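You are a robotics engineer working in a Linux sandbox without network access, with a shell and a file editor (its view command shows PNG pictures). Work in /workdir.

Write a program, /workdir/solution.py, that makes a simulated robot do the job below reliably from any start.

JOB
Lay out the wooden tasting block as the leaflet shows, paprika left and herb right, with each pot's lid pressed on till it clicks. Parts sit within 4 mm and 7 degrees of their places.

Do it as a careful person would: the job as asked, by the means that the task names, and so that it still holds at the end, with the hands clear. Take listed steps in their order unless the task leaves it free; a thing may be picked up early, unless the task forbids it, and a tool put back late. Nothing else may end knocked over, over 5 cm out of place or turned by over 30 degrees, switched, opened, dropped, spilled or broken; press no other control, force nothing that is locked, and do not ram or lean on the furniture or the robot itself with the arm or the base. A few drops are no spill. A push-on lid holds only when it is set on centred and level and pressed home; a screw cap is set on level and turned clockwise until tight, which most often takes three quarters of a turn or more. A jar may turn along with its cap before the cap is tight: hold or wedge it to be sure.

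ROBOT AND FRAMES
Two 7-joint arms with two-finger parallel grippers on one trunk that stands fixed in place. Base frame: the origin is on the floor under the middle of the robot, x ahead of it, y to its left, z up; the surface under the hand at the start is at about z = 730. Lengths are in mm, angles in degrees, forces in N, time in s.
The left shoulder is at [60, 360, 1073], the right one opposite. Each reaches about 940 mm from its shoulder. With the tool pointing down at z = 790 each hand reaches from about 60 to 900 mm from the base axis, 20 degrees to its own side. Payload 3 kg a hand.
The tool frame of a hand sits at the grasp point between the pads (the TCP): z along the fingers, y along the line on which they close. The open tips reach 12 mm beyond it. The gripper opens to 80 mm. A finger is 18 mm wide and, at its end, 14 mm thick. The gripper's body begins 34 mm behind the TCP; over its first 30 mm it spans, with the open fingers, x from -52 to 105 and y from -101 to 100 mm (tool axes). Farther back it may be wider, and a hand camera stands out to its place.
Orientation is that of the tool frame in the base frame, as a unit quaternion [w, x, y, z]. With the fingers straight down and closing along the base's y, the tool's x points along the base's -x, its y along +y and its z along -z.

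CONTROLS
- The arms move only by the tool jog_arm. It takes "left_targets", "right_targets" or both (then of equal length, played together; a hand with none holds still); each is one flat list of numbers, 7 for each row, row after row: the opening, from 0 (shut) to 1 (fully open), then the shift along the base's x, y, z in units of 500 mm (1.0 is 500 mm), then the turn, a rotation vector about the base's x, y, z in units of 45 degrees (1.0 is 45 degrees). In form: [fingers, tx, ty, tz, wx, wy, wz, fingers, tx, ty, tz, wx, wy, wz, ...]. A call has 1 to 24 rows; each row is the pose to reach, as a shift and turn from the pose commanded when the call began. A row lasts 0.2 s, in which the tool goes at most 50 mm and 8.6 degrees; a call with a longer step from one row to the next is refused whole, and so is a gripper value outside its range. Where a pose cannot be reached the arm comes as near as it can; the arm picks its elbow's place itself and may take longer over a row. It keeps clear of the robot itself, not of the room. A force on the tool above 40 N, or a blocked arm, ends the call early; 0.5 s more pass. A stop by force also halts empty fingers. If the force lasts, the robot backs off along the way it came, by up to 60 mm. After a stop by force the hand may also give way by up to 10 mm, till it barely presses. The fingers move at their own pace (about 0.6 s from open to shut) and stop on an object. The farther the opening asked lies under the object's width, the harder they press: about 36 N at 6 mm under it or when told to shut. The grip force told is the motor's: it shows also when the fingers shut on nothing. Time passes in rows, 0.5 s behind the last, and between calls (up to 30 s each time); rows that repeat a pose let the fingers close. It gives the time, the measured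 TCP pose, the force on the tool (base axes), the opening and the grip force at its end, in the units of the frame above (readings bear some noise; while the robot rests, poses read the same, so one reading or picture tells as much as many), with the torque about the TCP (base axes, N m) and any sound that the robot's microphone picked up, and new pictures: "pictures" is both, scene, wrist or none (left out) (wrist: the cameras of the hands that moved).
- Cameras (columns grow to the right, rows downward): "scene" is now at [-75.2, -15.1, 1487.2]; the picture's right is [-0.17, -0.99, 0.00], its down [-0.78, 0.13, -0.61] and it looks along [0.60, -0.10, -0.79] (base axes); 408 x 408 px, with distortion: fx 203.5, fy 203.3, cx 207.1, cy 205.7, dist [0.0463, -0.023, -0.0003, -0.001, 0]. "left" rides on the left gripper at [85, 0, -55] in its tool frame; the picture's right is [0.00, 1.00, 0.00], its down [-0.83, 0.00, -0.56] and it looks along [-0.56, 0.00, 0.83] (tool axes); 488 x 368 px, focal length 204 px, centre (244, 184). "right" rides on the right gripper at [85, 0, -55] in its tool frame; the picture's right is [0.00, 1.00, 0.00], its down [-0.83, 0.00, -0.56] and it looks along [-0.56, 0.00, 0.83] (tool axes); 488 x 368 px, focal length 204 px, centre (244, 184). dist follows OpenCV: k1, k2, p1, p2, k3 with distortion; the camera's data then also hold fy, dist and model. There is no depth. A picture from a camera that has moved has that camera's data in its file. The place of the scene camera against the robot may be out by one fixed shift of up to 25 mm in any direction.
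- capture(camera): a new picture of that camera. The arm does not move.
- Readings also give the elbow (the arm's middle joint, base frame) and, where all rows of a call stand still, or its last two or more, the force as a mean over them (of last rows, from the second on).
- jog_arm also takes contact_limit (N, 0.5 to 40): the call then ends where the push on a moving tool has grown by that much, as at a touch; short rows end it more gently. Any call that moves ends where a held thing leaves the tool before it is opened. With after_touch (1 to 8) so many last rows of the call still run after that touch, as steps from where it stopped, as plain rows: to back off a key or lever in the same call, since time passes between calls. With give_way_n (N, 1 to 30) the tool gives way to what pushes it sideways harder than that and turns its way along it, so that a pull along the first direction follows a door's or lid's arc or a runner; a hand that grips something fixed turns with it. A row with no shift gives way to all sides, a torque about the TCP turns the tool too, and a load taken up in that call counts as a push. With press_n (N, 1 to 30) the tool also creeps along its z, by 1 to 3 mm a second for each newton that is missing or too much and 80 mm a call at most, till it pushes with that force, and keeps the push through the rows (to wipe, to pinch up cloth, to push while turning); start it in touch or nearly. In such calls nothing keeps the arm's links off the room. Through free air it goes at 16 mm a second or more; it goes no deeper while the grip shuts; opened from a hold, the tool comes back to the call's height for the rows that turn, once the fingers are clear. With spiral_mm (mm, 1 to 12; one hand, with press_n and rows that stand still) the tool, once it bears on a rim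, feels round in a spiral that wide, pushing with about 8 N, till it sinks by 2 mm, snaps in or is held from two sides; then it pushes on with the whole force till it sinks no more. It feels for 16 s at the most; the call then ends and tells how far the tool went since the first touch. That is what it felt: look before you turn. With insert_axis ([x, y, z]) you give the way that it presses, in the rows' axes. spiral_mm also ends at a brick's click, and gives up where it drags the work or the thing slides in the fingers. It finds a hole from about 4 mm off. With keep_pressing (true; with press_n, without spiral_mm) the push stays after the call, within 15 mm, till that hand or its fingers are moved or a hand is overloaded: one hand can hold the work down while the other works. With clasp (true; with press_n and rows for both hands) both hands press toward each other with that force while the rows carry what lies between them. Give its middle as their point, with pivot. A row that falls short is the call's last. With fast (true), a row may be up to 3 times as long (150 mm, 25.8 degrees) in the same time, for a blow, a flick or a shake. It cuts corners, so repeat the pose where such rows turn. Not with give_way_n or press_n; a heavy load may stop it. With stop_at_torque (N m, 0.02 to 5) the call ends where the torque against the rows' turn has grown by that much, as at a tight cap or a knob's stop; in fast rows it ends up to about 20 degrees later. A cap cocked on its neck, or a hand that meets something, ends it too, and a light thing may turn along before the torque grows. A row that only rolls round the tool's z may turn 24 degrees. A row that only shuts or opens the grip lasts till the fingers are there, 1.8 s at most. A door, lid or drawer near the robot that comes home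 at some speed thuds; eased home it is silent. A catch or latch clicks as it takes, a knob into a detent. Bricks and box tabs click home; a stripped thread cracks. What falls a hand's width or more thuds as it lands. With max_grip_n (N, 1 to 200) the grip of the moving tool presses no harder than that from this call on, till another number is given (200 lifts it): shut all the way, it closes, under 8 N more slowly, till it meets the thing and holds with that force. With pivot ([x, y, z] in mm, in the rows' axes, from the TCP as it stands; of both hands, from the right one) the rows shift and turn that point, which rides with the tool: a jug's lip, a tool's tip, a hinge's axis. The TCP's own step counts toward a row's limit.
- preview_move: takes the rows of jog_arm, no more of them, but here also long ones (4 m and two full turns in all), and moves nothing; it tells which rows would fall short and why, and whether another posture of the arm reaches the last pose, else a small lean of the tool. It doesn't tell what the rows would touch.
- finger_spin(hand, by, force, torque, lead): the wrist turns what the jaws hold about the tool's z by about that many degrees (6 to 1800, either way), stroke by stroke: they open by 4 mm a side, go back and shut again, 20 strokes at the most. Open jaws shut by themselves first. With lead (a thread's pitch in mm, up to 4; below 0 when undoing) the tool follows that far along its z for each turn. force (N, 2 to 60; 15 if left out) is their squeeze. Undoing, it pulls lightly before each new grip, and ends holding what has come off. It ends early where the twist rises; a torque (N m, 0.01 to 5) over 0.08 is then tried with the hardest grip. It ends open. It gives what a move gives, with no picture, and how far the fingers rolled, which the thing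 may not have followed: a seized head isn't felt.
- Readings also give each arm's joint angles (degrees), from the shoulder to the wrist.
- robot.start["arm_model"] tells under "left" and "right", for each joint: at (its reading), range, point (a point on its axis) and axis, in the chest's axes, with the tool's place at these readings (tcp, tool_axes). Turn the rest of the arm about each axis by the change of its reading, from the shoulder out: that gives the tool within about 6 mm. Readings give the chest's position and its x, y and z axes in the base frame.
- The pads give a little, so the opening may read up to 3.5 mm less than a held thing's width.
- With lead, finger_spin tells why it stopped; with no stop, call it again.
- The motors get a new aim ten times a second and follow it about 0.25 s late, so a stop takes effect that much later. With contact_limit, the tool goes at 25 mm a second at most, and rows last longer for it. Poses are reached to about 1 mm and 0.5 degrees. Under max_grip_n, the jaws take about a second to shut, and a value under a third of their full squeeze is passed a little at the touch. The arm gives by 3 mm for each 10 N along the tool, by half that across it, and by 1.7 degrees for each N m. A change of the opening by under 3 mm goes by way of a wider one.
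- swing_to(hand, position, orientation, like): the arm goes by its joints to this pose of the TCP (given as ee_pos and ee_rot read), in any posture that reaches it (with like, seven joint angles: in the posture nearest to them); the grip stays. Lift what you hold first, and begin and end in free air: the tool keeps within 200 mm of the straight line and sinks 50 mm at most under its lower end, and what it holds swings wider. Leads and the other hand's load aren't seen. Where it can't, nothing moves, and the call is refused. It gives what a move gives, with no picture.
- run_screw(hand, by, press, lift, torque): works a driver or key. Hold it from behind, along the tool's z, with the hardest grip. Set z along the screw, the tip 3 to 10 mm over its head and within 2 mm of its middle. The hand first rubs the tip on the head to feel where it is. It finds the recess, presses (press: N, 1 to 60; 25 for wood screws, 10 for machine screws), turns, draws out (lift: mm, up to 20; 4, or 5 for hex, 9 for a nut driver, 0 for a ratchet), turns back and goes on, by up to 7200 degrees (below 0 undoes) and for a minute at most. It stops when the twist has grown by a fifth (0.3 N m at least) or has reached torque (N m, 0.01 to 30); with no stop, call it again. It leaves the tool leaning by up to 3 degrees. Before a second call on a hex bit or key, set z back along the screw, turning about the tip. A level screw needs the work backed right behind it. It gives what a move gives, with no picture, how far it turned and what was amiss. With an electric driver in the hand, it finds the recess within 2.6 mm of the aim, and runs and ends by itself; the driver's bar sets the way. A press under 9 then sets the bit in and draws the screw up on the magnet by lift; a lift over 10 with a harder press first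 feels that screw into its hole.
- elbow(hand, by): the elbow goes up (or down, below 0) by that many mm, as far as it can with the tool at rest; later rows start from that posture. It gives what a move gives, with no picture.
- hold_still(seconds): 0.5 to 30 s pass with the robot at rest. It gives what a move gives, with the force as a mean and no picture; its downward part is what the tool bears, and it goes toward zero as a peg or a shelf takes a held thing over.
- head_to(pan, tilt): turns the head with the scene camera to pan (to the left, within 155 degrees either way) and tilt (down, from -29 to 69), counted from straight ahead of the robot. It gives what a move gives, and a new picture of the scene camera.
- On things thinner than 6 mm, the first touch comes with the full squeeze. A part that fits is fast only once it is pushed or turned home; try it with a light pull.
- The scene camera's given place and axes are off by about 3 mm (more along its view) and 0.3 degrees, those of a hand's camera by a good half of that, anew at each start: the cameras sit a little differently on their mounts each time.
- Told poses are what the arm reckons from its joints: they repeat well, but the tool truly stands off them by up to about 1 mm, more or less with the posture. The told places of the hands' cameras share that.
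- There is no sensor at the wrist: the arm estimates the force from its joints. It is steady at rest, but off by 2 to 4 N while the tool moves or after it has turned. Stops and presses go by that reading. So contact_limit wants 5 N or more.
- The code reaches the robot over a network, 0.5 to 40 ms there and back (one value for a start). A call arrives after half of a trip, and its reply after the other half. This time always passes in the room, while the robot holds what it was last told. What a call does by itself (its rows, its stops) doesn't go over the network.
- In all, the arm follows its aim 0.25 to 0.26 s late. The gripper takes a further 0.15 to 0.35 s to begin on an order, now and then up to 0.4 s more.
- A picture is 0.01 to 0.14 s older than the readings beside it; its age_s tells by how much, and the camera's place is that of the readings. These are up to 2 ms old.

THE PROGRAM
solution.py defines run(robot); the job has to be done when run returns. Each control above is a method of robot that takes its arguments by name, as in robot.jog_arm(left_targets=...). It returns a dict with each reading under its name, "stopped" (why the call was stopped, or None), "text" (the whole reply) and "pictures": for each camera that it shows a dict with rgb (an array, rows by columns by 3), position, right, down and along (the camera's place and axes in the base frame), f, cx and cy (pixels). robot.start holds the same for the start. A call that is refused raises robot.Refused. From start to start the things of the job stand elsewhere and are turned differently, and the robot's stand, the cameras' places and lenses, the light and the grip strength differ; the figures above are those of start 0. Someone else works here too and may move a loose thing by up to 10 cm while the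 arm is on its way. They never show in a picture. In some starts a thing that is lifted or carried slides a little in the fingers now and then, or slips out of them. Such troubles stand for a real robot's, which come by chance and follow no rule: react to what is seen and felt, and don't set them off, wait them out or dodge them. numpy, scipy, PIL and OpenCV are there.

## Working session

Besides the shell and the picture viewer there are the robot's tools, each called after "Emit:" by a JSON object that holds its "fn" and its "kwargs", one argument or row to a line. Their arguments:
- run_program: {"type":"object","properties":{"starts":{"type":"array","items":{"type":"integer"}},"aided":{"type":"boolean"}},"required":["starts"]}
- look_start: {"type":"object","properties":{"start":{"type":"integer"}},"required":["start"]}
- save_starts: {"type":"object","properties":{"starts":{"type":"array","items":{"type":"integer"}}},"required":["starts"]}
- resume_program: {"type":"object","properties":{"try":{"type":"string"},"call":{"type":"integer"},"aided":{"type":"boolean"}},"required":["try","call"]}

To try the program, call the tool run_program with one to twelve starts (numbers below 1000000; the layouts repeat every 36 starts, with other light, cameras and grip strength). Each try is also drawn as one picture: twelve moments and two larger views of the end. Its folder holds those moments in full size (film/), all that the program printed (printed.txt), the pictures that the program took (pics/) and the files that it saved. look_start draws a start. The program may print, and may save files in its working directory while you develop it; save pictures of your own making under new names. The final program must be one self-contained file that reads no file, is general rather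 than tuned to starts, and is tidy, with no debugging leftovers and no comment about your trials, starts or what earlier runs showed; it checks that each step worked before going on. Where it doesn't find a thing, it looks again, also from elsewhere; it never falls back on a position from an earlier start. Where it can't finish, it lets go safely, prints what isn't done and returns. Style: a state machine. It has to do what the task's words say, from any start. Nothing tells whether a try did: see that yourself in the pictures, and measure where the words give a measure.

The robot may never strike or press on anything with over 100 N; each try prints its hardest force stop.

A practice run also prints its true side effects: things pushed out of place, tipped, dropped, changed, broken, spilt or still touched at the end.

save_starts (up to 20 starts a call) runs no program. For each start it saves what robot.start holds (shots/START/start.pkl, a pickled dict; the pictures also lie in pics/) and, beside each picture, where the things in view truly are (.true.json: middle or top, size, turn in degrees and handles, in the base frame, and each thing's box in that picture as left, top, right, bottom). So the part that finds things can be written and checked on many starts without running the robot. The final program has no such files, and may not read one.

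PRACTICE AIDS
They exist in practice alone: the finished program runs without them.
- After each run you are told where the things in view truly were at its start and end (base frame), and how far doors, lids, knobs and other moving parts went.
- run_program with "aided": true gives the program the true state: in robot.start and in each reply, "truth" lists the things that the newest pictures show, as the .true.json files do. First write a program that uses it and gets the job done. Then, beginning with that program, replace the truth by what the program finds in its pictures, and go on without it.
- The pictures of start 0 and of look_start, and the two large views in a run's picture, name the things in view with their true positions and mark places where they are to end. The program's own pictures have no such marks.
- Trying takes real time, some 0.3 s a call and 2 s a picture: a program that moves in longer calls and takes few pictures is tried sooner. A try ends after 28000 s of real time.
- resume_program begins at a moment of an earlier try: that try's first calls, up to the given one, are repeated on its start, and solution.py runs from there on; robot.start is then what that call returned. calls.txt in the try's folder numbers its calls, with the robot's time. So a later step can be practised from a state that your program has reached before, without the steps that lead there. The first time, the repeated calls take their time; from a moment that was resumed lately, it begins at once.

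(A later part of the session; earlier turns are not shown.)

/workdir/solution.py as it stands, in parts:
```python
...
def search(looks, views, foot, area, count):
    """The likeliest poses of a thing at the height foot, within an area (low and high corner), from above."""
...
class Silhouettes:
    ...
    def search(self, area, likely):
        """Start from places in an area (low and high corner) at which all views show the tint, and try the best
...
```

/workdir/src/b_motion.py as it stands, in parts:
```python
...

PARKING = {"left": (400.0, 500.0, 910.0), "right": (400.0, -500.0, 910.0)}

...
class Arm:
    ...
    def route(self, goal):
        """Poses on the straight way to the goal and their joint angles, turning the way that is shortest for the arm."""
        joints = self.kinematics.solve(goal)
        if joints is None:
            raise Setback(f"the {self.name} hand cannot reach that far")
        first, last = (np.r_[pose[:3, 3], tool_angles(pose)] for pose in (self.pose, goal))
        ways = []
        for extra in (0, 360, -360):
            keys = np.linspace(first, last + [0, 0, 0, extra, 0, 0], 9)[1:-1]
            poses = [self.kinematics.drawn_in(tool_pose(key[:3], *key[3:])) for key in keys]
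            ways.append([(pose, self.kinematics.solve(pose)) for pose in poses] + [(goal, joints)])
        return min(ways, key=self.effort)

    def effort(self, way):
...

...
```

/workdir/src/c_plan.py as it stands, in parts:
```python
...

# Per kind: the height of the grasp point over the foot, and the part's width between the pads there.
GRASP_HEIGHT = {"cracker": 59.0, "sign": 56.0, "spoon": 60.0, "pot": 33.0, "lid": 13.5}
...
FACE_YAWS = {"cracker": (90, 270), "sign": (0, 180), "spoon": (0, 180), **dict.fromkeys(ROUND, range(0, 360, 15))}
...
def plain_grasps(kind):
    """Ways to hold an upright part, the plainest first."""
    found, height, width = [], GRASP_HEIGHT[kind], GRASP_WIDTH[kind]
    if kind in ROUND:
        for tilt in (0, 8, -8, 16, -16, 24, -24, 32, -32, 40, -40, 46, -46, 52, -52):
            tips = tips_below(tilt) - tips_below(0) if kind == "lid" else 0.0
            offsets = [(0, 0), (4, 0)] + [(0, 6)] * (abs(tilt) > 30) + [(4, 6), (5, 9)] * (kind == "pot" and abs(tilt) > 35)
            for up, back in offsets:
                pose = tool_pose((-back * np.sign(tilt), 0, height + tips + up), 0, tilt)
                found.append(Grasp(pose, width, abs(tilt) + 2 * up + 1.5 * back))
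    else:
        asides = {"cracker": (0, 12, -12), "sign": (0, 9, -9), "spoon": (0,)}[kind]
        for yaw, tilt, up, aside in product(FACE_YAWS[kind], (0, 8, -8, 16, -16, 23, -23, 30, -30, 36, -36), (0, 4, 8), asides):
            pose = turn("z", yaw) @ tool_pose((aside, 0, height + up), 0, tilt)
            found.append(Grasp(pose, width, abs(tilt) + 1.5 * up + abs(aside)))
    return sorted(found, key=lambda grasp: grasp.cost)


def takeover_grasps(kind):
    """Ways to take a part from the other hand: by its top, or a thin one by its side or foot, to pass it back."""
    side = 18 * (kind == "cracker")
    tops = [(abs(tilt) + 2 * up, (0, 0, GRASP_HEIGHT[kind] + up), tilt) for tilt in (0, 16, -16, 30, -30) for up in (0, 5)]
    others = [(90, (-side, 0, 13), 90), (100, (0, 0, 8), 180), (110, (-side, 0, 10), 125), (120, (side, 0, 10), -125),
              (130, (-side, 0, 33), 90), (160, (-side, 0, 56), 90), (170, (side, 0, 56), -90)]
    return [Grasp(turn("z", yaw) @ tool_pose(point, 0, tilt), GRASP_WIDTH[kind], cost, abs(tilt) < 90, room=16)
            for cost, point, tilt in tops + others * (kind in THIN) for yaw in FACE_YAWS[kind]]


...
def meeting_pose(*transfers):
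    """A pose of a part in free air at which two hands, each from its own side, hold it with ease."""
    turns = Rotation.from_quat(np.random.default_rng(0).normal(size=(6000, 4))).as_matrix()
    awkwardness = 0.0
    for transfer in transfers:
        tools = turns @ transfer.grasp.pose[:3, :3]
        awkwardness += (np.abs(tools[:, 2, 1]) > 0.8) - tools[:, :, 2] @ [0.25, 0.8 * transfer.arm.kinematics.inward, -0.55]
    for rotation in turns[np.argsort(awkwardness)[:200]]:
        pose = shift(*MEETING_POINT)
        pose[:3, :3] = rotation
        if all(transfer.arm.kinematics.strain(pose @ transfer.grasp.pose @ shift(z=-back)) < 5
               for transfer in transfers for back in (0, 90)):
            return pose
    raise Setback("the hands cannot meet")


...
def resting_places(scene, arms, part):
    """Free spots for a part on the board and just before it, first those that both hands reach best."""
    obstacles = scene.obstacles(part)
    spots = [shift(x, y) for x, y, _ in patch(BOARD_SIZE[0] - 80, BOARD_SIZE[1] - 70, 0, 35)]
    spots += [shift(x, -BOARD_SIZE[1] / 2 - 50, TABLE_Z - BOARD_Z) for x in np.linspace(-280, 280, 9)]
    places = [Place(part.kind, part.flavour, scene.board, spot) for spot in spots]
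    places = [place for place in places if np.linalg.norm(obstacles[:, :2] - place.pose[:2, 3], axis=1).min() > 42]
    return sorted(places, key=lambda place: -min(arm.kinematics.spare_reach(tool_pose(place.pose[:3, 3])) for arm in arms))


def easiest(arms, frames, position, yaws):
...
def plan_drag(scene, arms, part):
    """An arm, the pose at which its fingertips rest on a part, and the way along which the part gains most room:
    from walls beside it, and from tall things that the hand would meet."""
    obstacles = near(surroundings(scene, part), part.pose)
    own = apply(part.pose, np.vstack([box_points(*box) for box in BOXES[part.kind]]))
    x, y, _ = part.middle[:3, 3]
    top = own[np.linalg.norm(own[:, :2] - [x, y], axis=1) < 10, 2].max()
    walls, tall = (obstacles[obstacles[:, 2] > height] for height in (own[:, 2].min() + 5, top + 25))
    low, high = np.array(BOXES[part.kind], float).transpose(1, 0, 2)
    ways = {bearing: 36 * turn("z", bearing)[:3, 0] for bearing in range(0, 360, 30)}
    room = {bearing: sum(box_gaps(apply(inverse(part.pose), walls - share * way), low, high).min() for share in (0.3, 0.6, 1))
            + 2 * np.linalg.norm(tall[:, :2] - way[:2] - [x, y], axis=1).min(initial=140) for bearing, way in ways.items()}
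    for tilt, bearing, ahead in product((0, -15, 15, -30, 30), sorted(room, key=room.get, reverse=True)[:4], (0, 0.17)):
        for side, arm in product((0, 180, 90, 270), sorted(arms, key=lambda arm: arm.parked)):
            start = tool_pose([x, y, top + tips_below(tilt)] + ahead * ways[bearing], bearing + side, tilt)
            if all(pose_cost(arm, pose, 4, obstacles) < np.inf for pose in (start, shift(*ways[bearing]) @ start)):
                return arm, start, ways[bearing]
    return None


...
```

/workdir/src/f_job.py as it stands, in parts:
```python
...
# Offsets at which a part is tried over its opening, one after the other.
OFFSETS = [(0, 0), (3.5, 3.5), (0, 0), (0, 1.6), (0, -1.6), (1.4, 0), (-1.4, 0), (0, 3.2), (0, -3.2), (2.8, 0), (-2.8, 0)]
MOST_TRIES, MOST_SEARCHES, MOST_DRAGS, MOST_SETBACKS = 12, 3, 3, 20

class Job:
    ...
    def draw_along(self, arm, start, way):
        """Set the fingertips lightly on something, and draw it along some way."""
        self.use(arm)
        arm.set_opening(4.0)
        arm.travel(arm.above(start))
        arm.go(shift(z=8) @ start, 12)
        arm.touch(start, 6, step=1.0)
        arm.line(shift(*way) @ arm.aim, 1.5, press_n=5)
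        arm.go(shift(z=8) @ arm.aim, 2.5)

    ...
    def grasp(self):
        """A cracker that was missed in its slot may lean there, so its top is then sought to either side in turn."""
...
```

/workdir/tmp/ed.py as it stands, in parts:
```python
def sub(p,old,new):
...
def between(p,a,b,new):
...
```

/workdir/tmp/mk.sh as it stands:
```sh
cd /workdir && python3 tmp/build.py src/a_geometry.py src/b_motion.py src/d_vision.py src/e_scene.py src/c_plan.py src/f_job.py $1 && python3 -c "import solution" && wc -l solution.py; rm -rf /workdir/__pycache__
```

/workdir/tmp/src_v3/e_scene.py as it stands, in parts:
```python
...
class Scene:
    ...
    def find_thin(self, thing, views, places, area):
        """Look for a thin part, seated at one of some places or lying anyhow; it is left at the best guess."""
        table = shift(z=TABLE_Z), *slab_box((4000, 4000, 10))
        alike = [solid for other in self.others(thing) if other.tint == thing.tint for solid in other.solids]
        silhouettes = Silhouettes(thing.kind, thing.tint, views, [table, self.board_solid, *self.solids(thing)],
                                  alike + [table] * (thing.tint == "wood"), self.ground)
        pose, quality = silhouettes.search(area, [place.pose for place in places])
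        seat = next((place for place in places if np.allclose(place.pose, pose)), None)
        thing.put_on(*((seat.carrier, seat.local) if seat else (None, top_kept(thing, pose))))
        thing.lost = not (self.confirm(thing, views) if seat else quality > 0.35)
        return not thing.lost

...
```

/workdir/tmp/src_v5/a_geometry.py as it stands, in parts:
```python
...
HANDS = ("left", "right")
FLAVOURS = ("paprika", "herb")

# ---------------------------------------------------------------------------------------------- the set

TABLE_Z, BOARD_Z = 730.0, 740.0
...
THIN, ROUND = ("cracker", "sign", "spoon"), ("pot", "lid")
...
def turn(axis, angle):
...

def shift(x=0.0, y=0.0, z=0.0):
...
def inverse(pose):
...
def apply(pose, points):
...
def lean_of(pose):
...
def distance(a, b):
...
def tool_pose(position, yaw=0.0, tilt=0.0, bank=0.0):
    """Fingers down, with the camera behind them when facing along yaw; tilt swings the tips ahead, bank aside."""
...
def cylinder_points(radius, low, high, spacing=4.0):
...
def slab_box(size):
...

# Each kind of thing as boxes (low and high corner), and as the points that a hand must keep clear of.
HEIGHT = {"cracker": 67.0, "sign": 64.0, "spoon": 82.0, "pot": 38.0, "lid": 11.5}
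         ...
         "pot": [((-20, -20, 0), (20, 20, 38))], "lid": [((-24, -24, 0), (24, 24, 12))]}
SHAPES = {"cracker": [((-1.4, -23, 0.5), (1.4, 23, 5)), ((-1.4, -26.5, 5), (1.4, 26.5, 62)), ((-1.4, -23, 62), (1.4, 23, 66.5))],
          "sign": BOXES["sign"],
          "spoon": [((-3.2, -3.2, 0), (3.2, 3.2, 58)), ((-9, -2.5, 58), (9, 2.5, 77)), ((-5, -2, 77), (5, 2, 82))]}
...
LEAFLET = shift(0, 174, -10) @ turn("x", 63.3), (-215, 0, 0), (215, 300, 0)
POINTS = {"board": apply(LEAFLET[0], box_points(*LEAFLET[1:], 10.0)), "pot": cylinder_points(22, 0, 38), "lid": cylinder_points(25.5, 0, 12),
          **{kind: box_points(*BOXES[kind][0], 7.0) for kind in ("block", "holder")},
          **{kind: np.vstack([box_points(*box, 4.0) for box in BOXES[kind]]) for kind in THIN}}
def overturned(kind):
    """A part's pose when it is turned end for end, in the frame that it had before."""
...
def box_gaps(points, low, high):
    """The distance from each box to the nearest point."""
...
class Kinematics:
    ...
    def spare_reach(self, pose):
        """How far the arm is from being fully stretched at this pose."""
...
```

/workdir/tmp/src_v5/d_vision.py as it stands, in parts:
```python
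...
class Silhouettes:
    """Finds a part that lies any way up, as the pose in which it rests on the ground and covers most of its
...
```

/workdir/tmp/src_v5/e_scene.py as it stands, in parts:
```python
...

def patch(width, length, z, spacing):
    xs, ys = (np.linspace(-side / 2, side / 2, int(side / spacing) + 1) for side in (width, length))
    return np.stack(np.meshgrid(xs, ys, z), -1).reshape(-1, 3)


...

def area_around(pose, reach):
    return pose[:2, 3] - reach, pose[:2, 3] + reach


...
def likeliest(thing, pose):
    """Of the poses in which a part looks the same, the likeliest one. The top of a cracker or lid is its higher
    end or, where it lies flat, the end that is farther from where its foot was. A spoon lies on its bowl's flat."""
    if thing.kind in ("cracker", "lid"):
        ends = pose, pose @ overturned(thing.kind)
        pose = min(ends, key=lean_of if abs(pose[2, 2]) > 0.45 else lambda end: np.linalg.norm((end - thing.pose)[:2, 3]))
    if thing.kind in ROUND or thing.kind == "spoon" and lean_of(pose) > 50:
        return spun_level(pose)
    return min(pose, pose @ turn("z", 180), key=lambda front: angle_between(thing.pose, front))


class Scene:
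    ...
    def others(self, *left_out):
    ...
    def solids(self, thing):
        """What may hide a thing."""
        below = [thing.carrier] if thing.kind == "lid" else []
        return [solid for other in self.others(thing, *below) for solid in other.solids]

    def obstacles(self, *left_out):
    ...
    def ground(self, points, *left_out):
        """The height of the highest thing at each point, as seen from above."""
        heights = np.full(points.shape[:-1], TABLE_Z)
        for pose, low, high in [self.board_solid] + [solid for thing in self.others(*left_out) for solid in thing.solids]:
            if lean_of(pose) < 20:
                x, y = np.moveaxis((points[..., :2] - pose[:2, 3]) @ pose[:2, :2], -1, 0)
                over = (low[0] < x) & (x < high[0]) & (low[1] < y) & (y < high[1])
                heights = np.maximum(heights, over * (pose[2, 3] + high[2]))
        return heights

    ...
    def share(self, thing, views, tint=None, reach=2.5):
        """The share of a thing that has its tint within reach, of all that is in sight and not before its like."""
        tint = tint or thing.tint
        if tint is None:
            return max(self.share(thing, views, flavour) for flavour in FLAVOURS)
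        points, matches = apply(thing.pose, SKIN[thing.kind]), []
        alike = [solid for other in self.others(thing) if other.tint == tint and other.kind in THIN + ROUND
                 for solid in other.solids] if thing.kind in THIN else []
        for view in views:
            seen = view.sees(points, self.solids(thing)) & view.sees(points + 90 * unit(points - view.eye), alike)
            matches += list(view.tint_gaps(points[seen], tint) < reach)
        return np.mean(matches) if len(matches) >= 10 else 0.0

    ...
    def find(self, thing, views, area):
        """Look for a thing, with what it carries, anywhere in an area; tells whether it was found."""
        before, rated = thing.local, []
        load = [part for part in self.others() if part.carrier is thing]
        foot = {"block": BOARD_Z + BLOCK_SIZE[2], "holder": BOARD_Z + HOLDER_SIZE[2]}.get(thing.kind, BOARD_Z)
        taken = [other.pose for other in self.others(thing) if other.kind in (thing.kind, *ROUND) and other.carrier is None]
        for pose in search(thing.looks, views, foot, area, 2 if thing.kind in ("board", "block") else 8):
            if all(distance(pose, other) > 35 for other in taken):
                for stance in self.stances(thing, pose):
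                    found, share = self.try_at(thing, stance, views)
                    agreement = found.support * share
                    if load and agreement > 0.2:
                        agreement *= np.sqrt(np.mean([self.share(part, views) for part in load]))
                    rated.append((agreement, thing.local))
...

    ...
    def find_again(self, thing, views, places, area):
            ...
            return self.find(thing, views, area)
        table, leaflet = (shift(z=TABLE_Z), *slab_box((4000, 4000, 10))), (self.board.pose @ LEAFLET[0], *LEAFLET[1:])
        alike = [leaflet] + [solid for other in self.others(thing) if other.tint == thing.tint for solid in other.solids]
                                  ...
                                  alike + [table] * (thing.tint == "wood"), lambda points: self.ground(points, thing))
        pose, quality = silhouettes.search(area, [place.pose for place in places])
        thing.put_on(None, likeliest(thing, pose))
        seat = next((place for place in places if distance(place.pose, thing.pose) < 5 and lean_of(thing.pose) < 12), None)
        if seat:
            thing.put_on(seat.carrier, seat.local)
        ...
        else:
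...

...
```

```bash
cd /workdir; awk '/^class Silhouettes/{exit} {print}' src/d_vision.py
```

```text
from a_geometry import *

UP = np.array([0, 0, 1.0])
GREY, BLUE, NOT_WOOD = np.full(3, 1 / 3), np.array([0, 0, 1.0]), np.array([-0.3, 0, 1.0])
NOT_FLAVOUR = {"paprika": np.array([-0.75, 1.0, 0]), "herb": np.array([1.0, -0.7, 0])}


@dataclass
class Edges:
    """Points on a thing's edges, in its frame. Each has the directions along and across the edge, the normal of
    a face that must be turned to the camera for it to show, and a mix of colours that rises across it."""
    points: np.ndarray
    along: np.ndarray
    across: np.ndarray
    facing: np.ndarray
    mix: np.ndarray

    def __post_init__(self):
        for name, values in vars(self).items():
            setattr(self, name, np.broadcast_to(values, self.points.shape))

    def __add__(self, other):
        return Edges(*map(np.vstack, zip(vars(self).values(), vars(other).values())))

    def __getitem__(self, chosen):
        return Edges(*(values[chosen] for values in vars(self).values()))

    def moved(self, pose):
        directions = (values @ pose[:3, :3].T for values in (self.along, self.across, self.facing))
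        return Edges(apply(pose, self.points), *directions, self.mix)


def circle(x, y, z, diameter, mix=GREY):
    angles = np.linspace(0, 2 * np.pi, int(np.clip(1.1 * diameter, 16, 44)), endpoint=False)
    outward = np.c_[np.cos(angles), np.sin(angles), np.zeros_like(angles)]
    return Edges(outward * diameter / 2 + [x, y, z], np.cross(UP, outward), outward, UP, mix)


def rectangle(x, y, width, length, spacing, mix=GREY):
    points, outward = [], []
    for normal, depth, breadth in ((np.array([1.0, 0, 0]), width, length), (np.array([0, 1.0, 0]), length, width)):
        count = int((breadth - 3) / spacing) + 1
        for side in (normal, -normal):
            for offset in (np.arange(count) - (count - 1) / 2) * spacing:
                points.append(np.array([x, y, 0]) + side * depth / 2 + np.cross(UP, side) * offset)
                outward.append(side)
    return Edges(np.array(points), np.cross(UP, outward), np.array(outward), UP, mix)


@dataclass
class Looks:
    """How a thing shows: the edges on its top that give it away, more that help to measure it, and the
    turn after which its top looks the same."""
    top: Edges
    edges: Edges
    symmetry: float


def slab_looks(size, openings, mix, symmetry):
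    """Dark openings, and an outline: the top's where the wall is turned away, the foot's where the wall shows."""
    top = rectangle(0, 0, *size[:2], 5, mix)
    foot = top.moved(shift(z=-size[2]))
    outline = replace(top, facing=-top.across) + replace(foot, facing=foot.across)
    holes = [circle(x, y, 0, width) if width == length else rectangle(x, y, width, length, 5 if length > 20 else 2)
             for x, y, width, length in openings]
    rims = [replace(hole, facing=0.2 * UP - hole.across) if width > 20 else hole
            for hole, (_, _, width, _) in zip(holes, openings)]
    return Looks(sum(holes, top), sum(rims, outline), symmetry)


def pot_looks():
    """The dip inside its white rim, and the coloured band round the wall."""
    dip, upper, lower = circle(0, 0, 38, 39.5, BLUE), circle(0, 0, 28, 43.6, BLUE), circle(0, 0, 18, 43.6, BLUE)
    band = replace(upper, across=UP, facing=upper.across) + replace(lower, across=-UP, facing=lower.across)
    return Looks(dip, dip + band, 0)


def lid_looks(mix):
    """The top edge where the wall is turned away, and the foot where the wall shows."""
    top, foot = circle(0, 0, 11.5, 50, mix), circle(0, 0, 0, 51, mix)
    return Looks(top, replace(top, facing=-top.across) + replace(foot, facing=foot.across), 0)


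def cracker_looks(mix):
    """The long edges of its top, each where the face below it is turned away or seen edge-on."""
    top = rectangle(0, 0, 2.8, 44, 2, mix).moved(shift(z=65.5))
    return Looks(top, replace(top, facing=0.08 * UP - top.across)[top.across[:, 0] != 0], 180)


LOOKS = {
    ("board", None): Looks(*[rectangle(0, 0, *BOARD_SIZE, 12, -NOT_WOOD)] * 2, 180),
    ("block", None): slab_looks(BLOCK_SIZE, [(side * x, *rest) for x, *rest in sum(BLOCK_OPENINGS.values(), [])
                                             for side in (-1, 1)], NOT_WOOD, 360),
    ("holder", None): slab_looks(HOLDER_SIZE, sum(HOLDER_OPENINGS.values(), []), GREY, 360),
    **{("pot", flavour): pot_looks() for flavour in FLAVOURS},
    **{("lid", flavour): lid_looks(NOT_FLAVOUR[flavour]) for flavour in FLAVOURS},
    **{("cracker", flavour): cracker_looks(NOT_FLAVOUR[flavour]) for flavour in FLAVOURS},
}


def nudge(values):
    """A shift and a turn, given as six numbers, as a pose."""
    pose = shift(*values[:3])
    pose[:3, :3] = Rotation.from_rotvec(values[3:6], degrees=True).as_matrix()
    return pose


def tint_distances(rgb):
    """For each tint, how many pixels it is from anywhere in the picture to the nearest pixel of that tint.
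    The bluest of the pale pixels are the board's, and give the picture's colour cast."""
    colours = cv2.GaussianBlur(rgb, (0, 0), 0.6) + 10
    level, ratios = colours.mean(2), np.log(colours[..., [0, 2]] / colours[..., 1:2])
    white = (level > 60) & (colours.max(2) < 250) & (np.abs(ratios[..., 0] - 0.04) < 0.14) & (ratios[..., 1] > -0.26)
    cast, bright = 0.0, 255.0
    if white.any():
        blueness = ratios[white] @ [-1, 1]
        cast = np.median(ratios[white][blueness >= np.percentile(blueness, 70)], 0)
        bright = np.percentile(level[white], 90)
    red, blue = np.moveaxis(ratios - cast, -1, 0)
    neutral = (np.abs(red) < 0.12) & (np.abs(blue) < 0.16)
    paprika = (red > 0.3) & (blue < -0.35) & (red - 0.35 * blue > 0.55)
    masks = {"paprika": paprika, "herb": (red < 0.05) & (red + blue < -0.3),
             "wood": (red > 0.08) & (blue < -0.15) & ~paprika,
             "dark": neutral & (level < 0.6 * bright), "white": neutral & (level > 0.35 * bright)}
    return {tint: cv2.distanceTransform((~mask).astype(np.uint8), cv2.DIST_L2, 3) for tint, mask in masks.items()}


class View:
    """A picture of a hand's camera. A solid is a box that hides things: its pose, low corner and high corner."""

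    def __init__(self, picture, arm, solids):
        self.rgb = picture["rgb"].astype(np.float32)
        self.tints = tint_distances(self.rgb)
        self.focal, self.centre = picture["f"], np.array([picture["cx"], picture["cy"]]) - 0.5
        axes = Rotation.from_matrix(np.c_[picture["right"], picture["down"], picture["along"]])
        self.pose = arm.bias @ nudge(np.r_[picture["position"], axes.as_rotvec(degrees=True)]) @ arm.mount
        self.arm, self.solids = arm, solids

    @property
    def eye(self):
        return self.pose[:3, 3]

    def remounted(self, mount, bias=np.eye(4)):
        view = copy(self)
        view.pose = bias @ self.pose @ mount
        return view

    def project(self, points):
        local = (points - self.eye) @ self.pose[:3, :3]
        return local[..., :2] / np.maximum(local[..., 2:], 1e-3) * self.focal + self.centre

    def sample(self, pixels):
        """The colours at a grid of pixel positions."""
        return cv2.remap(self.rgb, pixels.astype(np.float32), None, cv2.INTER_CUBIC, borderMode=cv2.BORDER_REPLICATE)

    def tint_gaps(self, points, tint):
        """How far, in mm across the line of sight, each point is from anything of this tint."""
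        height, width = self.rgb.shape[:2]
        pixels = np.round(self.project(points)).astype(int)
        gaps = self.tints[tint][pixels[..., 1].clip(0, height - 1), pixels[..., 0].clip(0, width - 1)]
        return gaps * ((points - self.eye) @ self.pose[:3, 2]) / self.focal

    def first_hits(self, rays, solids):
        """How many times its own length each ray goes from the eye till it enters a solid."""
        hits = np.full(len(rays), np.inf)
        for pose, low, high in solids:
            eye, local = apply(inverse(pose), self.eye), rays @ pose[:3, :3] + 1e-9
            a, b = (low - eye) / local, (high - eye) / local
            enters, leaves = np.minimum(a, b).max(1), np.maximum(a, b).min(1)
            hits = np.where((enters <= leaves) & (leaves >= 0), np.minimum(hits, enters), hits)
        return hits

    def depths(self, solids):
        """A picture of how far along the line of sight the nearest solid is."""
        height, width = self.rgb.shape[:2]
        pixels = np.stack(np.meshgrid(np.arange(0.5, width, 2), np.arange(0.5, height, 2)), -1)
        rays = np.dstack([(pixels - self.centre) / self.focal, np.ones(pixels.shape[:2])]) @ self.pose[:3, :3].T
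        hits = self.first_hits(rays.reshape(-1, 3), solids).reshape(pixels.shape[:2])
        return cv2.resize(hits.astype(np.float32), (width, height), interpolation=cv2.INTER_NEAREST)

    def sees(self, points, solids=()):
        pixels = self.project(points)
        seen = ((pixels > 4) & (pixels < np.array(self.rgb.shape[1::-1]) - 5)).all(1)
        seen[seen] = self.first_hits(points[seen] - self.eye, [*self.solids, *solids]) > 1
        return seen

    def showing(self, edges, solids):
        return ((edges.facing * unit(self.eye - edges.points)).sum(1) > 0.03) & self.sees(edges.points, solids)

    def trace(self, edges, reach):
        """Look across each edge point, in quarters of a pixel out to reach: where it lies, the direction across,
        and how clearly the colours step up at each place (1 is just clear)."""
        pixels = self.project(edges.points)
        along = unit(self.project(edges.points + 0.1 * edges.along) - pixels)
        normals = along[:, ::-1] * [1, -1]
        normals *= np.sign(((self.project(edges.points + 0.1 * edges.across) - pixels) * normals).sum(1))[:, None]
        lines = pixels[:, None] + np.arange(-reach - 4, reach + 4.1, 0.25)[:, None] * normals[:, None]
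        colours = sum(self.sample(lines + side * along[:, None]) for side in (-1, 0, 1)) / 3
        profiles = (colours * edges.mix[:, None]).sum(2)
        steps = gaussian_filter1d(profiles, 2.5, order=1) - 0.7 * gaussian_filter1d(profiles, 7, order=1).clip(0)
        level = gaussian_filter1d(colours.mean(2), 12)
        return pixels, normals, (4 * steps / (0.8 + 0.02 * level))[:, 16:-16]


@dataclass
class Fit:
    """A thing's pose as the pictures show it. Of the edge points that should show, so many (count) and such
    a share (support) were found, and such a share in the last view; doubt is the uncertainty of its place."""
    pose: np.ndarray
    mount: np.ndarray
    count: int = 0
    support: float = 0.0
    last_support: float = 0.0
    doubt: float = np.inf


class Sighting:
    """The edges of a thing that some views should show, traced in their pictures."""

    def __init__(self, looks, pose, views, solids, reach):
        self.pose, self.views = pose, views
        edges = looks.edges.moved(pose)
        showing = [view.showing(edges, solids) for view in views]
        self.points = [looks.edges.points[chosen] for chosen in showing]
        traces = [view.trace(edges[chosen], reach) for view, chosen in zip(views, showing) if chosen.any()]
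        nothing = np.zeros((0, 2)), np.zeros((0, 2)), np.zeros((0, int(8 * reach) + 1))
        self.pixels, self.normals, self.steps = map(np.vstack, zip(nothing, *traces))

    def slopes(self, count):
        """How far each point goes across its edge as the thing (six numbers) and the camera (six more) move."""
        columns = []
        for step in np.eye(12)[:count] * 1e-3:
            pixels = np.vstack([view.remounted(nudge(step[6:])).project(apply(self.pose @ nudge(step), points))
                                for view, points in zip(self.views, self.points)])
            columns.append(((pixels - self.pixels) * self.normals).sum(1) / 1e-3)
        return np.stack(columns, 1)

    def peaks(self):
        """For each point, how far away the clearest step lies, and whether it is clear."""
        rows, places = np.arange(len(self.steps)), self.steps[:, 1:-1].argmax(1) + 1
        before, peak, after = (self.steps[rows, places + step] for step in (-1, 0, 1))
        places = places + 0.5 * np.clip((before - after) / (before - 2 * peak + after - 1e-9), -1, 1)
        return (places - self.steps.shape[1] // 2) / 4, peak >= np.maximum(np.maximum(before, after), 1)


def align(looks, pose, views, solids):
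    """Of all poses within some millimetres and degrees, the one at which most edges are met."""
    sighting = Sighting(looks, pose, views, solids, 16)
    shifts, yaws = np.linspace(-9, 9, 25), np.linspace(-3, 3, 13) if looks.symmetry else [0.0]
    moves = np.stack(np.meshgrid(shifts, shifts, 0, 0, 0, yaws), -1).reshape(-1, 6).astype(np.float32)
    scores = -0.05 * (moves[:, :2] ** 2).sum(1) - 0.3 * moves[:, 5] ** 2
    for slopes, steps in zip(sighting.slopes(6).astype(np.float32), sighting.steps):
        worth = np.r_[0, np.log(maximum_filter1d(steps, 3).clip(0.7, 8) / 0.7), 0]
        scores += worth.take((moves @ slopes * 4 + len(worth) / 2).astype(int), mode="clip")
    return pose @ nudge(moves[scores.argmax()])


ON_LEVEL = (6.0, 6.0, 0.01, 0.01, 0.01, 3.0)
MOUNT_PLAY = (1.5, 1.5, 3.0, 0.25, 0.25, 0.25)


def fit(looks, pose, views, solids=(), freedom=ON_LEVEL, reaches=(2, 1.5, 1.5)):
    """Move a pose until the thing's edges lie on those in the views. The freedom tells how far it is likely
    to be off; six more numbers let the camera move on its mount as well."""
    spread, start = np.array(freedom), align(looks, pose, views, solids)
    values = np.zeros(12)
    for reach in reaches:
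        sighting = Sighting(looks, start @ nudge(values), [view.remounted(nudge(values[6:])) for view in views],
                            solids, reach)
        (misses, clear), slopes = sighting.peaks(), sighting.slopes(len(spread))
        if not clear.any():
            return Fit(pose, np.eye(4))
        for width in reach * np.array([1, 0.7, 0.5, 0.4, 0.4]):
            weights = clear / (1 + (misses / width) ** 2) ** 2
            information = slopes.T @ (slopes * weights[:, None]) + np.diag(spread ** -2.0)
            step = np.linalg.solve(information, slopes.T @ (weights * misses) - values[:len(spread)] / spread ** 2)
            values[:len(spread)] += step
            misses = misses - slopes @ step
    met = clear & (np.abs(misses) < np.maximum(0.8, 0.6 * np.linalg.norm(slopes[:, :3], axis=1)))
    last = met[len(met) - len(sighting.points[-1]):]
    doubt = np.sqrt(np.linalg.eigvalsh(np.linalg.inv(information)[:2, :2]).max())
    return Fit(start @ nudge(values), nudge(values[6:]), met.sum(), met.mean(), last.sum() / max(len(last), 1), doubt)


def search(looks, views, foot, area, count):
    """The likeliest poses of a thing at the height foot, within an area (low and high corner), from above."""
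    top = looks.top
    cell = max(2.5, np.linalg.norm(top.points[:, :2], axis=1).max() / 45)
    radius = int(np.linalg.norm(top.points[:, :2], axis=1).max() / cell) + 2
    xs, ys = (np.arange(low - radius * cell, high + radius * cell, cell) for low, high in zip(*area))
    grid = np.stack(np.meshgrid(xs, ys, foot + top.points[0, 2], indexing="ij"), -1)[:, :, 0]
    rises, seen_by = np.zeros((2, len(xs), len(ys)), np.float32), 0
    for view in views:
        seen = view.sees(grid.reshape(-1, 3)).reshape(grid.shape[:2])
        seen = cv2.erode(seen.astype(np.uint8), np.ones((3, 3), np.uint8))
        colours = cv2.GaussianBlur(view.sample(view.project(grid)), (0, 0), 0.8)
        rise = np.array(np.gradient(colours @ top.mix[0])) / (10 + colours.mean(2))
        rises += seen * rise / (np.linalg.norm(rise, axis=0) + 0.05)
        seen_by = seen_by + seen
    rises /= np.maximum(seen_by, 1) ** 0.75
    best, best_yaw = np.full(grid.shape[:2], -np.inf), np.zeros(grid.shape[:2])
    for yaw in np.arange(0, looks.symmetry or 1, 2.5):
        edges, kernels = top.moved(turn("z", yaw)), np.zeros((2, 2 * radius + 1, 2 * radius + 1), np.float32)
        rows, columns = np.round(edges.points[:, :2] / cell).astype(int).T + radius
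        np.add.at(kernels, (slice(None), rows, columns), edges.across[:, :2].T)
        scores = sum(cv2.filter2D(*pair, borderType=cv2.BORDER_CONSTANT) for pair in zip(rises, (-1, -1), kernels))
        best, best_yaw = np.maximum(best, scores), np.where(scores > best, yaw, best_yaw)
    peaks = np.argwhere(best == maximum_filter(best, 9))
    peaks = peaks[((peaks >= radius) & (peaks < np.array(best.shape) - radius)).all(1)]
    peaks = peaks[np.argsort(-best[tuple(peaks.T)])[:count]]
    return [planar(xs[i], ys[j], foot, best_yaw[i, j]) for i, j in peaks]


def box_patches(low, high, spacing):
    """Small patches that cover a box, face by face: their middles, and their normals, as long as they are large."""
    cell = (high - low) / np.maximum(1, np.round((high - low) / spacing))
    for axis, normal in enumerate(np.eye(3) * cell.prod() / cell):
        for side, level in ((-1, low[axis]), (1, high[axis])):
            ticks = [[level] if i == axis else np.arange(low[i] + cell[i] / 2, high[i], cell[i]) for i in range(3)]
            yield np.stack(np.meshgrid(*ticks), -1).reshape(-1, 3), side * normal


def drum_patches(radius, height, spacing):
    """The same for an upright cylinder."""
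    outward, levels = circle(0, 0, 0, 2 * radius).across, round(height / spacing)
    for level in (np.arange(levels) + 0.5) * height / levels:
        yield outward * radius + level * UP, outward * 2 * np.pi * radius / len(outward) * height / levels
    for middles, normal in box_patches(np.array([-radius, -radius, 0]), np.array([radius, radius, height]), spacing):
        if normal[2]:
            yield middles[np.linalg.norm(middles[:, :2], axis=1) < radius], normal


def surface(kind, spacing):
    """A part's patches, and which of them have its tint: of a pot, only the dip and the band."""
    faces = drum_patches(RADIUS[kind], HEIGHT[kind], spacing) if kind in ROUND else (
        face for box in np.array(SHAPES[kind], float) for face in box_patches(*box, spacing))
    middles, normals = map(np.vstack, zip(*(np.broadcast_arrays(*face) for face in faces)))
    dip = (normals[:, 2] > 0) & (np.linalg.norm(middles[:, :2], axis=1) < 19.75)
    return middles - UP * HEIGHT[kind] / 2, normals, dip | (np.abs(middles[:, 2] - 23) < 5) | (kind != "pot")


def spoon_streaks(rgb):
    """How much yellower and paler each pixel is than its surroundings, as a spoon is on other wood."""
    colours, streaks = np.log(cv2.GaussianBlur(rgb, (0, 0), 1.3) + 6), 0.0
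    disc = cv2.getStructuringElement(cv2.MORPH_ELLIPSE, (27, 27))
    for mix, floor in (([-1, 2, -1], -np.inf), ([0, 0.15, 0], 0.0)):
        values = colours @ np.float32(mix)
        around = cv2.medianBlur((280 * values + 20).clip(0, 255).round().astype(np.uint8), 41) / 280 - 20 / 280
        streaks += np.maximum(values - np.maximum(around, cv2.morphologyEx(values, cv2.MORPH_OPEN, disc)), floor)
    return streaks


def bowl_match(view, pose):
    """How well a spoon that is seen edge-on shows the outline of its bowl: a straight rim and a rounded back."""
    middle, across = 69 * UP, np.array([0, 1.0, 0])
    along = unit(np.cross(across, apply(inverse(pose), view.eye) - middle))
    shares = np.linspace(-0.95, 0.95, 30)
    lengths = np.tile(shares, 2) * np.linalg.norm(along * [11, 0, 14])
    depths = np.r_[0 * shares, 4.5 * (1 - np.abs(shares) ** 2.5)] - 2.5
    outline = middle + np.outer(lengths, along) + np.outer(depths, across)
    outlines = np.array([outline + a * along + b * across for a, b in product(range(-4, 5), np.linspace(-2, 2, 17))])
    inner, outer = (view.sample(view.project(apply(pose, outlines + side * across))).clip(0) for side in (-0.4, 0.4))
    return np.linalg.norm(np.log((inner + 15) / (outer + 15)), axis=2).clip(0, 0.3).mean(1).max()
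```

```bash
cd /workdir/tmp; rm -rf src_v6; cp -r ../src src_v6; cat > e5.py <<'E'
from ed import *
def rule(t): return '# ' + '-' * (116 - len(t) - 3) + ' ' + t
sub('a_geometry.py','''((-1.4, -26.5, 5), (1.4, 26.5, 62)), ((-1.4, -23, 62), (1.4, 23, 66.5))],''','''((-1.4, -26.5, 5), (1.4, 26.5, 62)),
                      ((-1.4, -23, 62), (1.4, 23, 66.5))],''')
sub('a_geometry.py','''10.0)), "pot": cylinder_points(22, 0, 38),''','''10.0)),
          "pot": cylinder_points(22, 0, 38),''')
sub('a_geometry.py','# Each kind of thing as boxes (low and high corner), and as the points that a hand must keep clear of.','# Each kind of thing as boxes (low and high corner) that enclose it, as a slimmer shape that pictures show,\n# and as the points that a hand must keep clear of.')
sub('a_geometry.py','FLAVOURS = ("paprika", "herb")\n','FLAVOURS = ("paprika", "herb")\nUP = np.array([0, 0, 1.0])\n')
sub('d_vision.py','UP = np.array([0, 0, 1.0])\n','\n# ---------------------------------------------------------------------------------------------- pictures\n\n')
sub('b_motion.py','PARKING = {','\n# ---------------------------------------------------------------------------------------------- moving\n\nPARKING = {')
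sub('e_scene.py','def patch(width','# ---------------------------------------------------------------------------------------------- the scene\n\ndef patch(width')
sub('c_plan.py','# Per kind: the height','\n# ---------------------------------------------------------------------------------------------- planning\n\n# Per kind: the height')
sub('b_motion.py','"""Poses on the straight way to the goal and their joint angles, turning the way that is shortest for the arm."""','"""Poses on the straight way to the goal and their joint angles, turning the way that takes least effort."""')
sub('c_plan.py','''            offsets = [(0, 0), (4, 0)] + [(0, 6)] * (abs(tilt) > 30) + [(4, 6), (5, 9)] * (kind == "pot" and abs(tilt) > 35)
''','''            offsets = [(0, 0), (4, 0)] + [(0, 6)] * (abs(tilt) > 30)
            offsets += [(4, 6), (5, 9)] * (kind == "pot" and abs(tilt) > 35)
''')
sub('c_plan.py','''        for yaw, tilt, up, aside in product(FACE_YAWS[kind], (0, 8, -8, 16, -16, 23, -23, 30, -30, 36, -36), (0, 4, 8), asides):
''','''        tilts = 0, 8, -8, 16, -16, 23, -23, 30, -30, 36, -36
        for yaw, tilt, up, aside in product(FACE_YAWS[kind], tilts, (0, 4, 8), asides):
''')
sub('c_plan.py','''tilt) for tilt in (0, 16, -16, 30, -30) for up in (0, 5)]''','''tilt)
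            for tilt in (0, 16, -16, 30, -30) for up in (0, 5)]''')
sub('c_plan.py','''        tools = turns @ transfer.grasp.pose[:3, :3]
        awkwardness += (np.abs(tools[:, 2, 1]) > 0.8) - tools[:, :, 2] @ [0.25, 0.8 * transfer.arm.kinematics.inward, -0.55]
''','''        tools, easy = turns @ transfer.grasp.pose[:3, :3], [0.25, 0.8 * transfer.arm.kinematics.inward, -0.55]
        awkwardness += (np.abs(tools[:, 2, 1]) > 0.8) - tools[:, :, 2] @ easy
''')
sub('c_plan.py','''    return sorted(places, key=lambda place: -min(arm.kinematics.spare_reach(tool_pose(place.pose[:3, 3])) for arm in arms))
''','''    return sorted(places, key=lambda place: -min(arm.kinematics.spare_reach(tool_pose(place.pose[:3, 3]))
                                                 for arm in arms))
''')
between('c_plan.py','    ways = {bearing: 36','    for tilt, bearing, ahead','''    ways = {bearing: 36 * turn("z", bearing)[:3, 0] for bearing in range(0, 360, 30)}

    def room(way):
        gaps = (box_gaps(apply(inverse(part.pose), walls - share * way), low, high).min() for share in (0.3, 0.6, 1))
        return sum(gaps) + 2 * np.linalg.norm(tall[:, :2] - way[:2] - [x, y], axis=1).min(initial=140)

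    roomiest = sorted(ways, key=lambda bearing: -room(ways[bearing]))[:4]
''')
sub('c_plan.py','product((0, -15, 15, -30, 30), sorted(room, key=room.get, reverse=True)[:4], (0, 0.17))','product((0, -15, 15, -30, 30), roomiest, (0, 0.17))')
sub('e_scene.py','''        ends = pose, pose @ overturned(thing.kind)
        pose = min(ends, key=lean_of if abs(pose[2, 2]) > 0.45 else lambda end: np.linalg.norm((end - thing.pose)[:2, 3]))
''','''        ends, flat = (pose, pose @ overturned(thing.kind)), abs(pose[2, 2]) <= 0.45
        pose = min(ends, key=lambda end: np.linalg.norm((end - thing.pose)[:2, 3]) if flat else lean_of(end))
''')
sub('e_scene.py','''        for pose, low, high in [self.board_solid] + [solid for thing in self.others(*left_out) for solid in thing.solids]:
''','''        for pose, low, high in [self.board_solid, *solids_of(self.others(*left_out))]:
''')
sub('e_scene.py','''        return [solid for other in self.others(thing, *below) for solid in other.solids]
''','''        return solids_of(self.others(thing, *below))
''')
sub('e_scene.py','''def area_around(''','''def solids_of(things):
    return [solid for thing in things for solid in thing.solids]


def area_around(''')
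sub('e_scene.py','''        alike = [solid for other in self.others(thing) if other.tint == tint and other.kind in THIN + ROUND
                 for solid in other.solids] if thing.kind in THIN else []
''','''        alike = solids_of(other for other in self.others(thing)
                          if thing.kind in THIN and other.tint == tint and other.kind in THIN + ROUND)
''')
sub('e_scene.py','''        taken = [other.pose for other in self.others(thing) if other.kind in (thing.kind, *ROUND) and other.carrier is None]
''','''        taken = [other.pose for other in self.others(thing)
                 if other.kind in (thing.kind, *ROUND) and other.carrier is None]
''')
between('e_scene.py','        table, leaflet = (shift(z=TABLE_Z)','        pose, quality = silhouettes','''        table = shift(z=TABLE_Z), *slab_box((4000, 4000, 10))
        leaflet = self.board.pose @ LEAFLET[0], *LEAFLET[1:]
        solids = [table, leaflet, self.board_solid, *self.solids(thing)]
        alike = [leaflet, *solids_of(other for other in self.others(thing) if other.tint == thing.tint)]
        alike += [table] * (thing.tint == "wood")
        silhouettes = Silhouettes(thing.kind, thing.tint, views, solids, alike, lambda spots: self.ground(spots, thing))
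''')
sub('e_scene.py','''        seat = next((place for place in places if distance(place.pose, thing.pose) < 5 and lean_of(thing.pose) < 12), None)
''','''        upright = lean_of(thing.pose) < 12
        seat = next((place for place in places if upright and distance(place.pose, thing.pose) < 5), None)
''')
sub('f_job.py','''(1.4, 0), (-1.4, 0), (0, 3.2), (0, -3.2), (2.8, 0), (-2.8, 0)]''','''(1.4, 0), (-1.4, 0),
           (0, 3.2), (0, -3.2), (2.8, 0), (-2.8, 0)]''')
sub('f_job.py','"""Set the fingertips lightly on something, and draw it along some way."""','"""Press the fingertips lightly on something, and draw it along some way."""')
E
python3 e5.py; cd ..; sh tmp/mk.sh; awk 'length>120{print FNR": "length}' solution.py; python3 -m pyflakes solution.py 2>&1 | head; python3 -m pycodestyle --max-line-length=120 solution.py 2>&1 | head; grep -n -i -E "open\(|pickle|truth|start ?[0-9]|trial|debug|earlier run|TODO" solution.py; grep -n -B3 -A3 -e "^# -----" solution.py | grep -c . ; cd tmp; python3 p6.py | sed -n 12p; cp ../solution.py final_v1.py
```

```text
2077 solution.py
python3.13: No module named pyflakes
python3.13: No module named pycodestyle
63
('right', array([ 693.69, -184.42,  758.34]), array([ 30., -15.,   0.]), array([31.18, 18.  ,  0.  ])) 0.3330404758453369
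```

```bash
cd /workdir; python3 - <<'E'
import ast,re,collections,builtins,symtable
s=open('solution.py').read(); t=ast.parse(s)
defs=[]
for n in ast.walk(t):
    if isinstance(n,(ast.FunctionDef,ast.ClassDef)): defs.append(n.name)
top=[]
for n in t.body:
    if isinstance(n,ast.Assign):
        for x in ast.walk(n.targets[0]):
            if isinstance(x,ast.Name): top.append(x.id)
    if isinstance(n,(ast.FunctionDef,ast.ClassDef)): top.append(n.name)
    if isinstance(n,(ast.Import,ast.ImportFrom)): top+=[(a.asname or a.name) for a in n.names]
print('twice',[k for k,c in collections.Counter(top).items() if c>1])
print('unused',[d for d in set(defs+top) if len(re.findall(r'\b'+d+r'\b',s))<2 and not re.search(r'State\.'+d.upper()+r'\b',s)])
def walk(tab):
    for y in tab.get_symbols():
        if y.is_global() and y.is_referenced() and y.get_name() not in top and not hasattr(builtins,y.get_name()): print('undefined',y.get_name(),tab.get_name())
        if tab.get_type()=='function' and y.is_local() and y.is_assigned() and not y.is_referenced() and y.get_name()!='_' and not any(y.get_name() in [z.get_name() for z in c.get_symbols()] for c in tab.get_children()): print('unused local',y.get_name(),tab.get_name())
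    for c in tab.get_children(): walk(c)
walk(symtable.symtable(s,'s','exec'))
E
```

```text
twice []
unused ['__getitem__', 'yaw_of', '__post_init__', '__add__', '__str__']
undefined kind top
undefined box top
undefined x top
undefined rest top
undefined side top
undefined flavour top
undefined r top
undefined y top
undefined z top
undefined axis top
undefined width top
unused local ring cylinder_points
unused local count gripper_points
unused local bearing vantages
unused local x vantages
unused local y vantages
unused local edges __init__
unused local step slopes
unused local level box_patches
unused local outline bowl_match
unused local rough search
unused local margin solids
unused local height gapes
unused local rings gapes
unused local pivot lean
unused local side leaflet_places
unused local ahead best_spin
unused local downhill spins_to_take
unused local obstacles resting_places
unused local yaw easiest
unused local flavour sight
unused local arm sight
unused local lean sight
```

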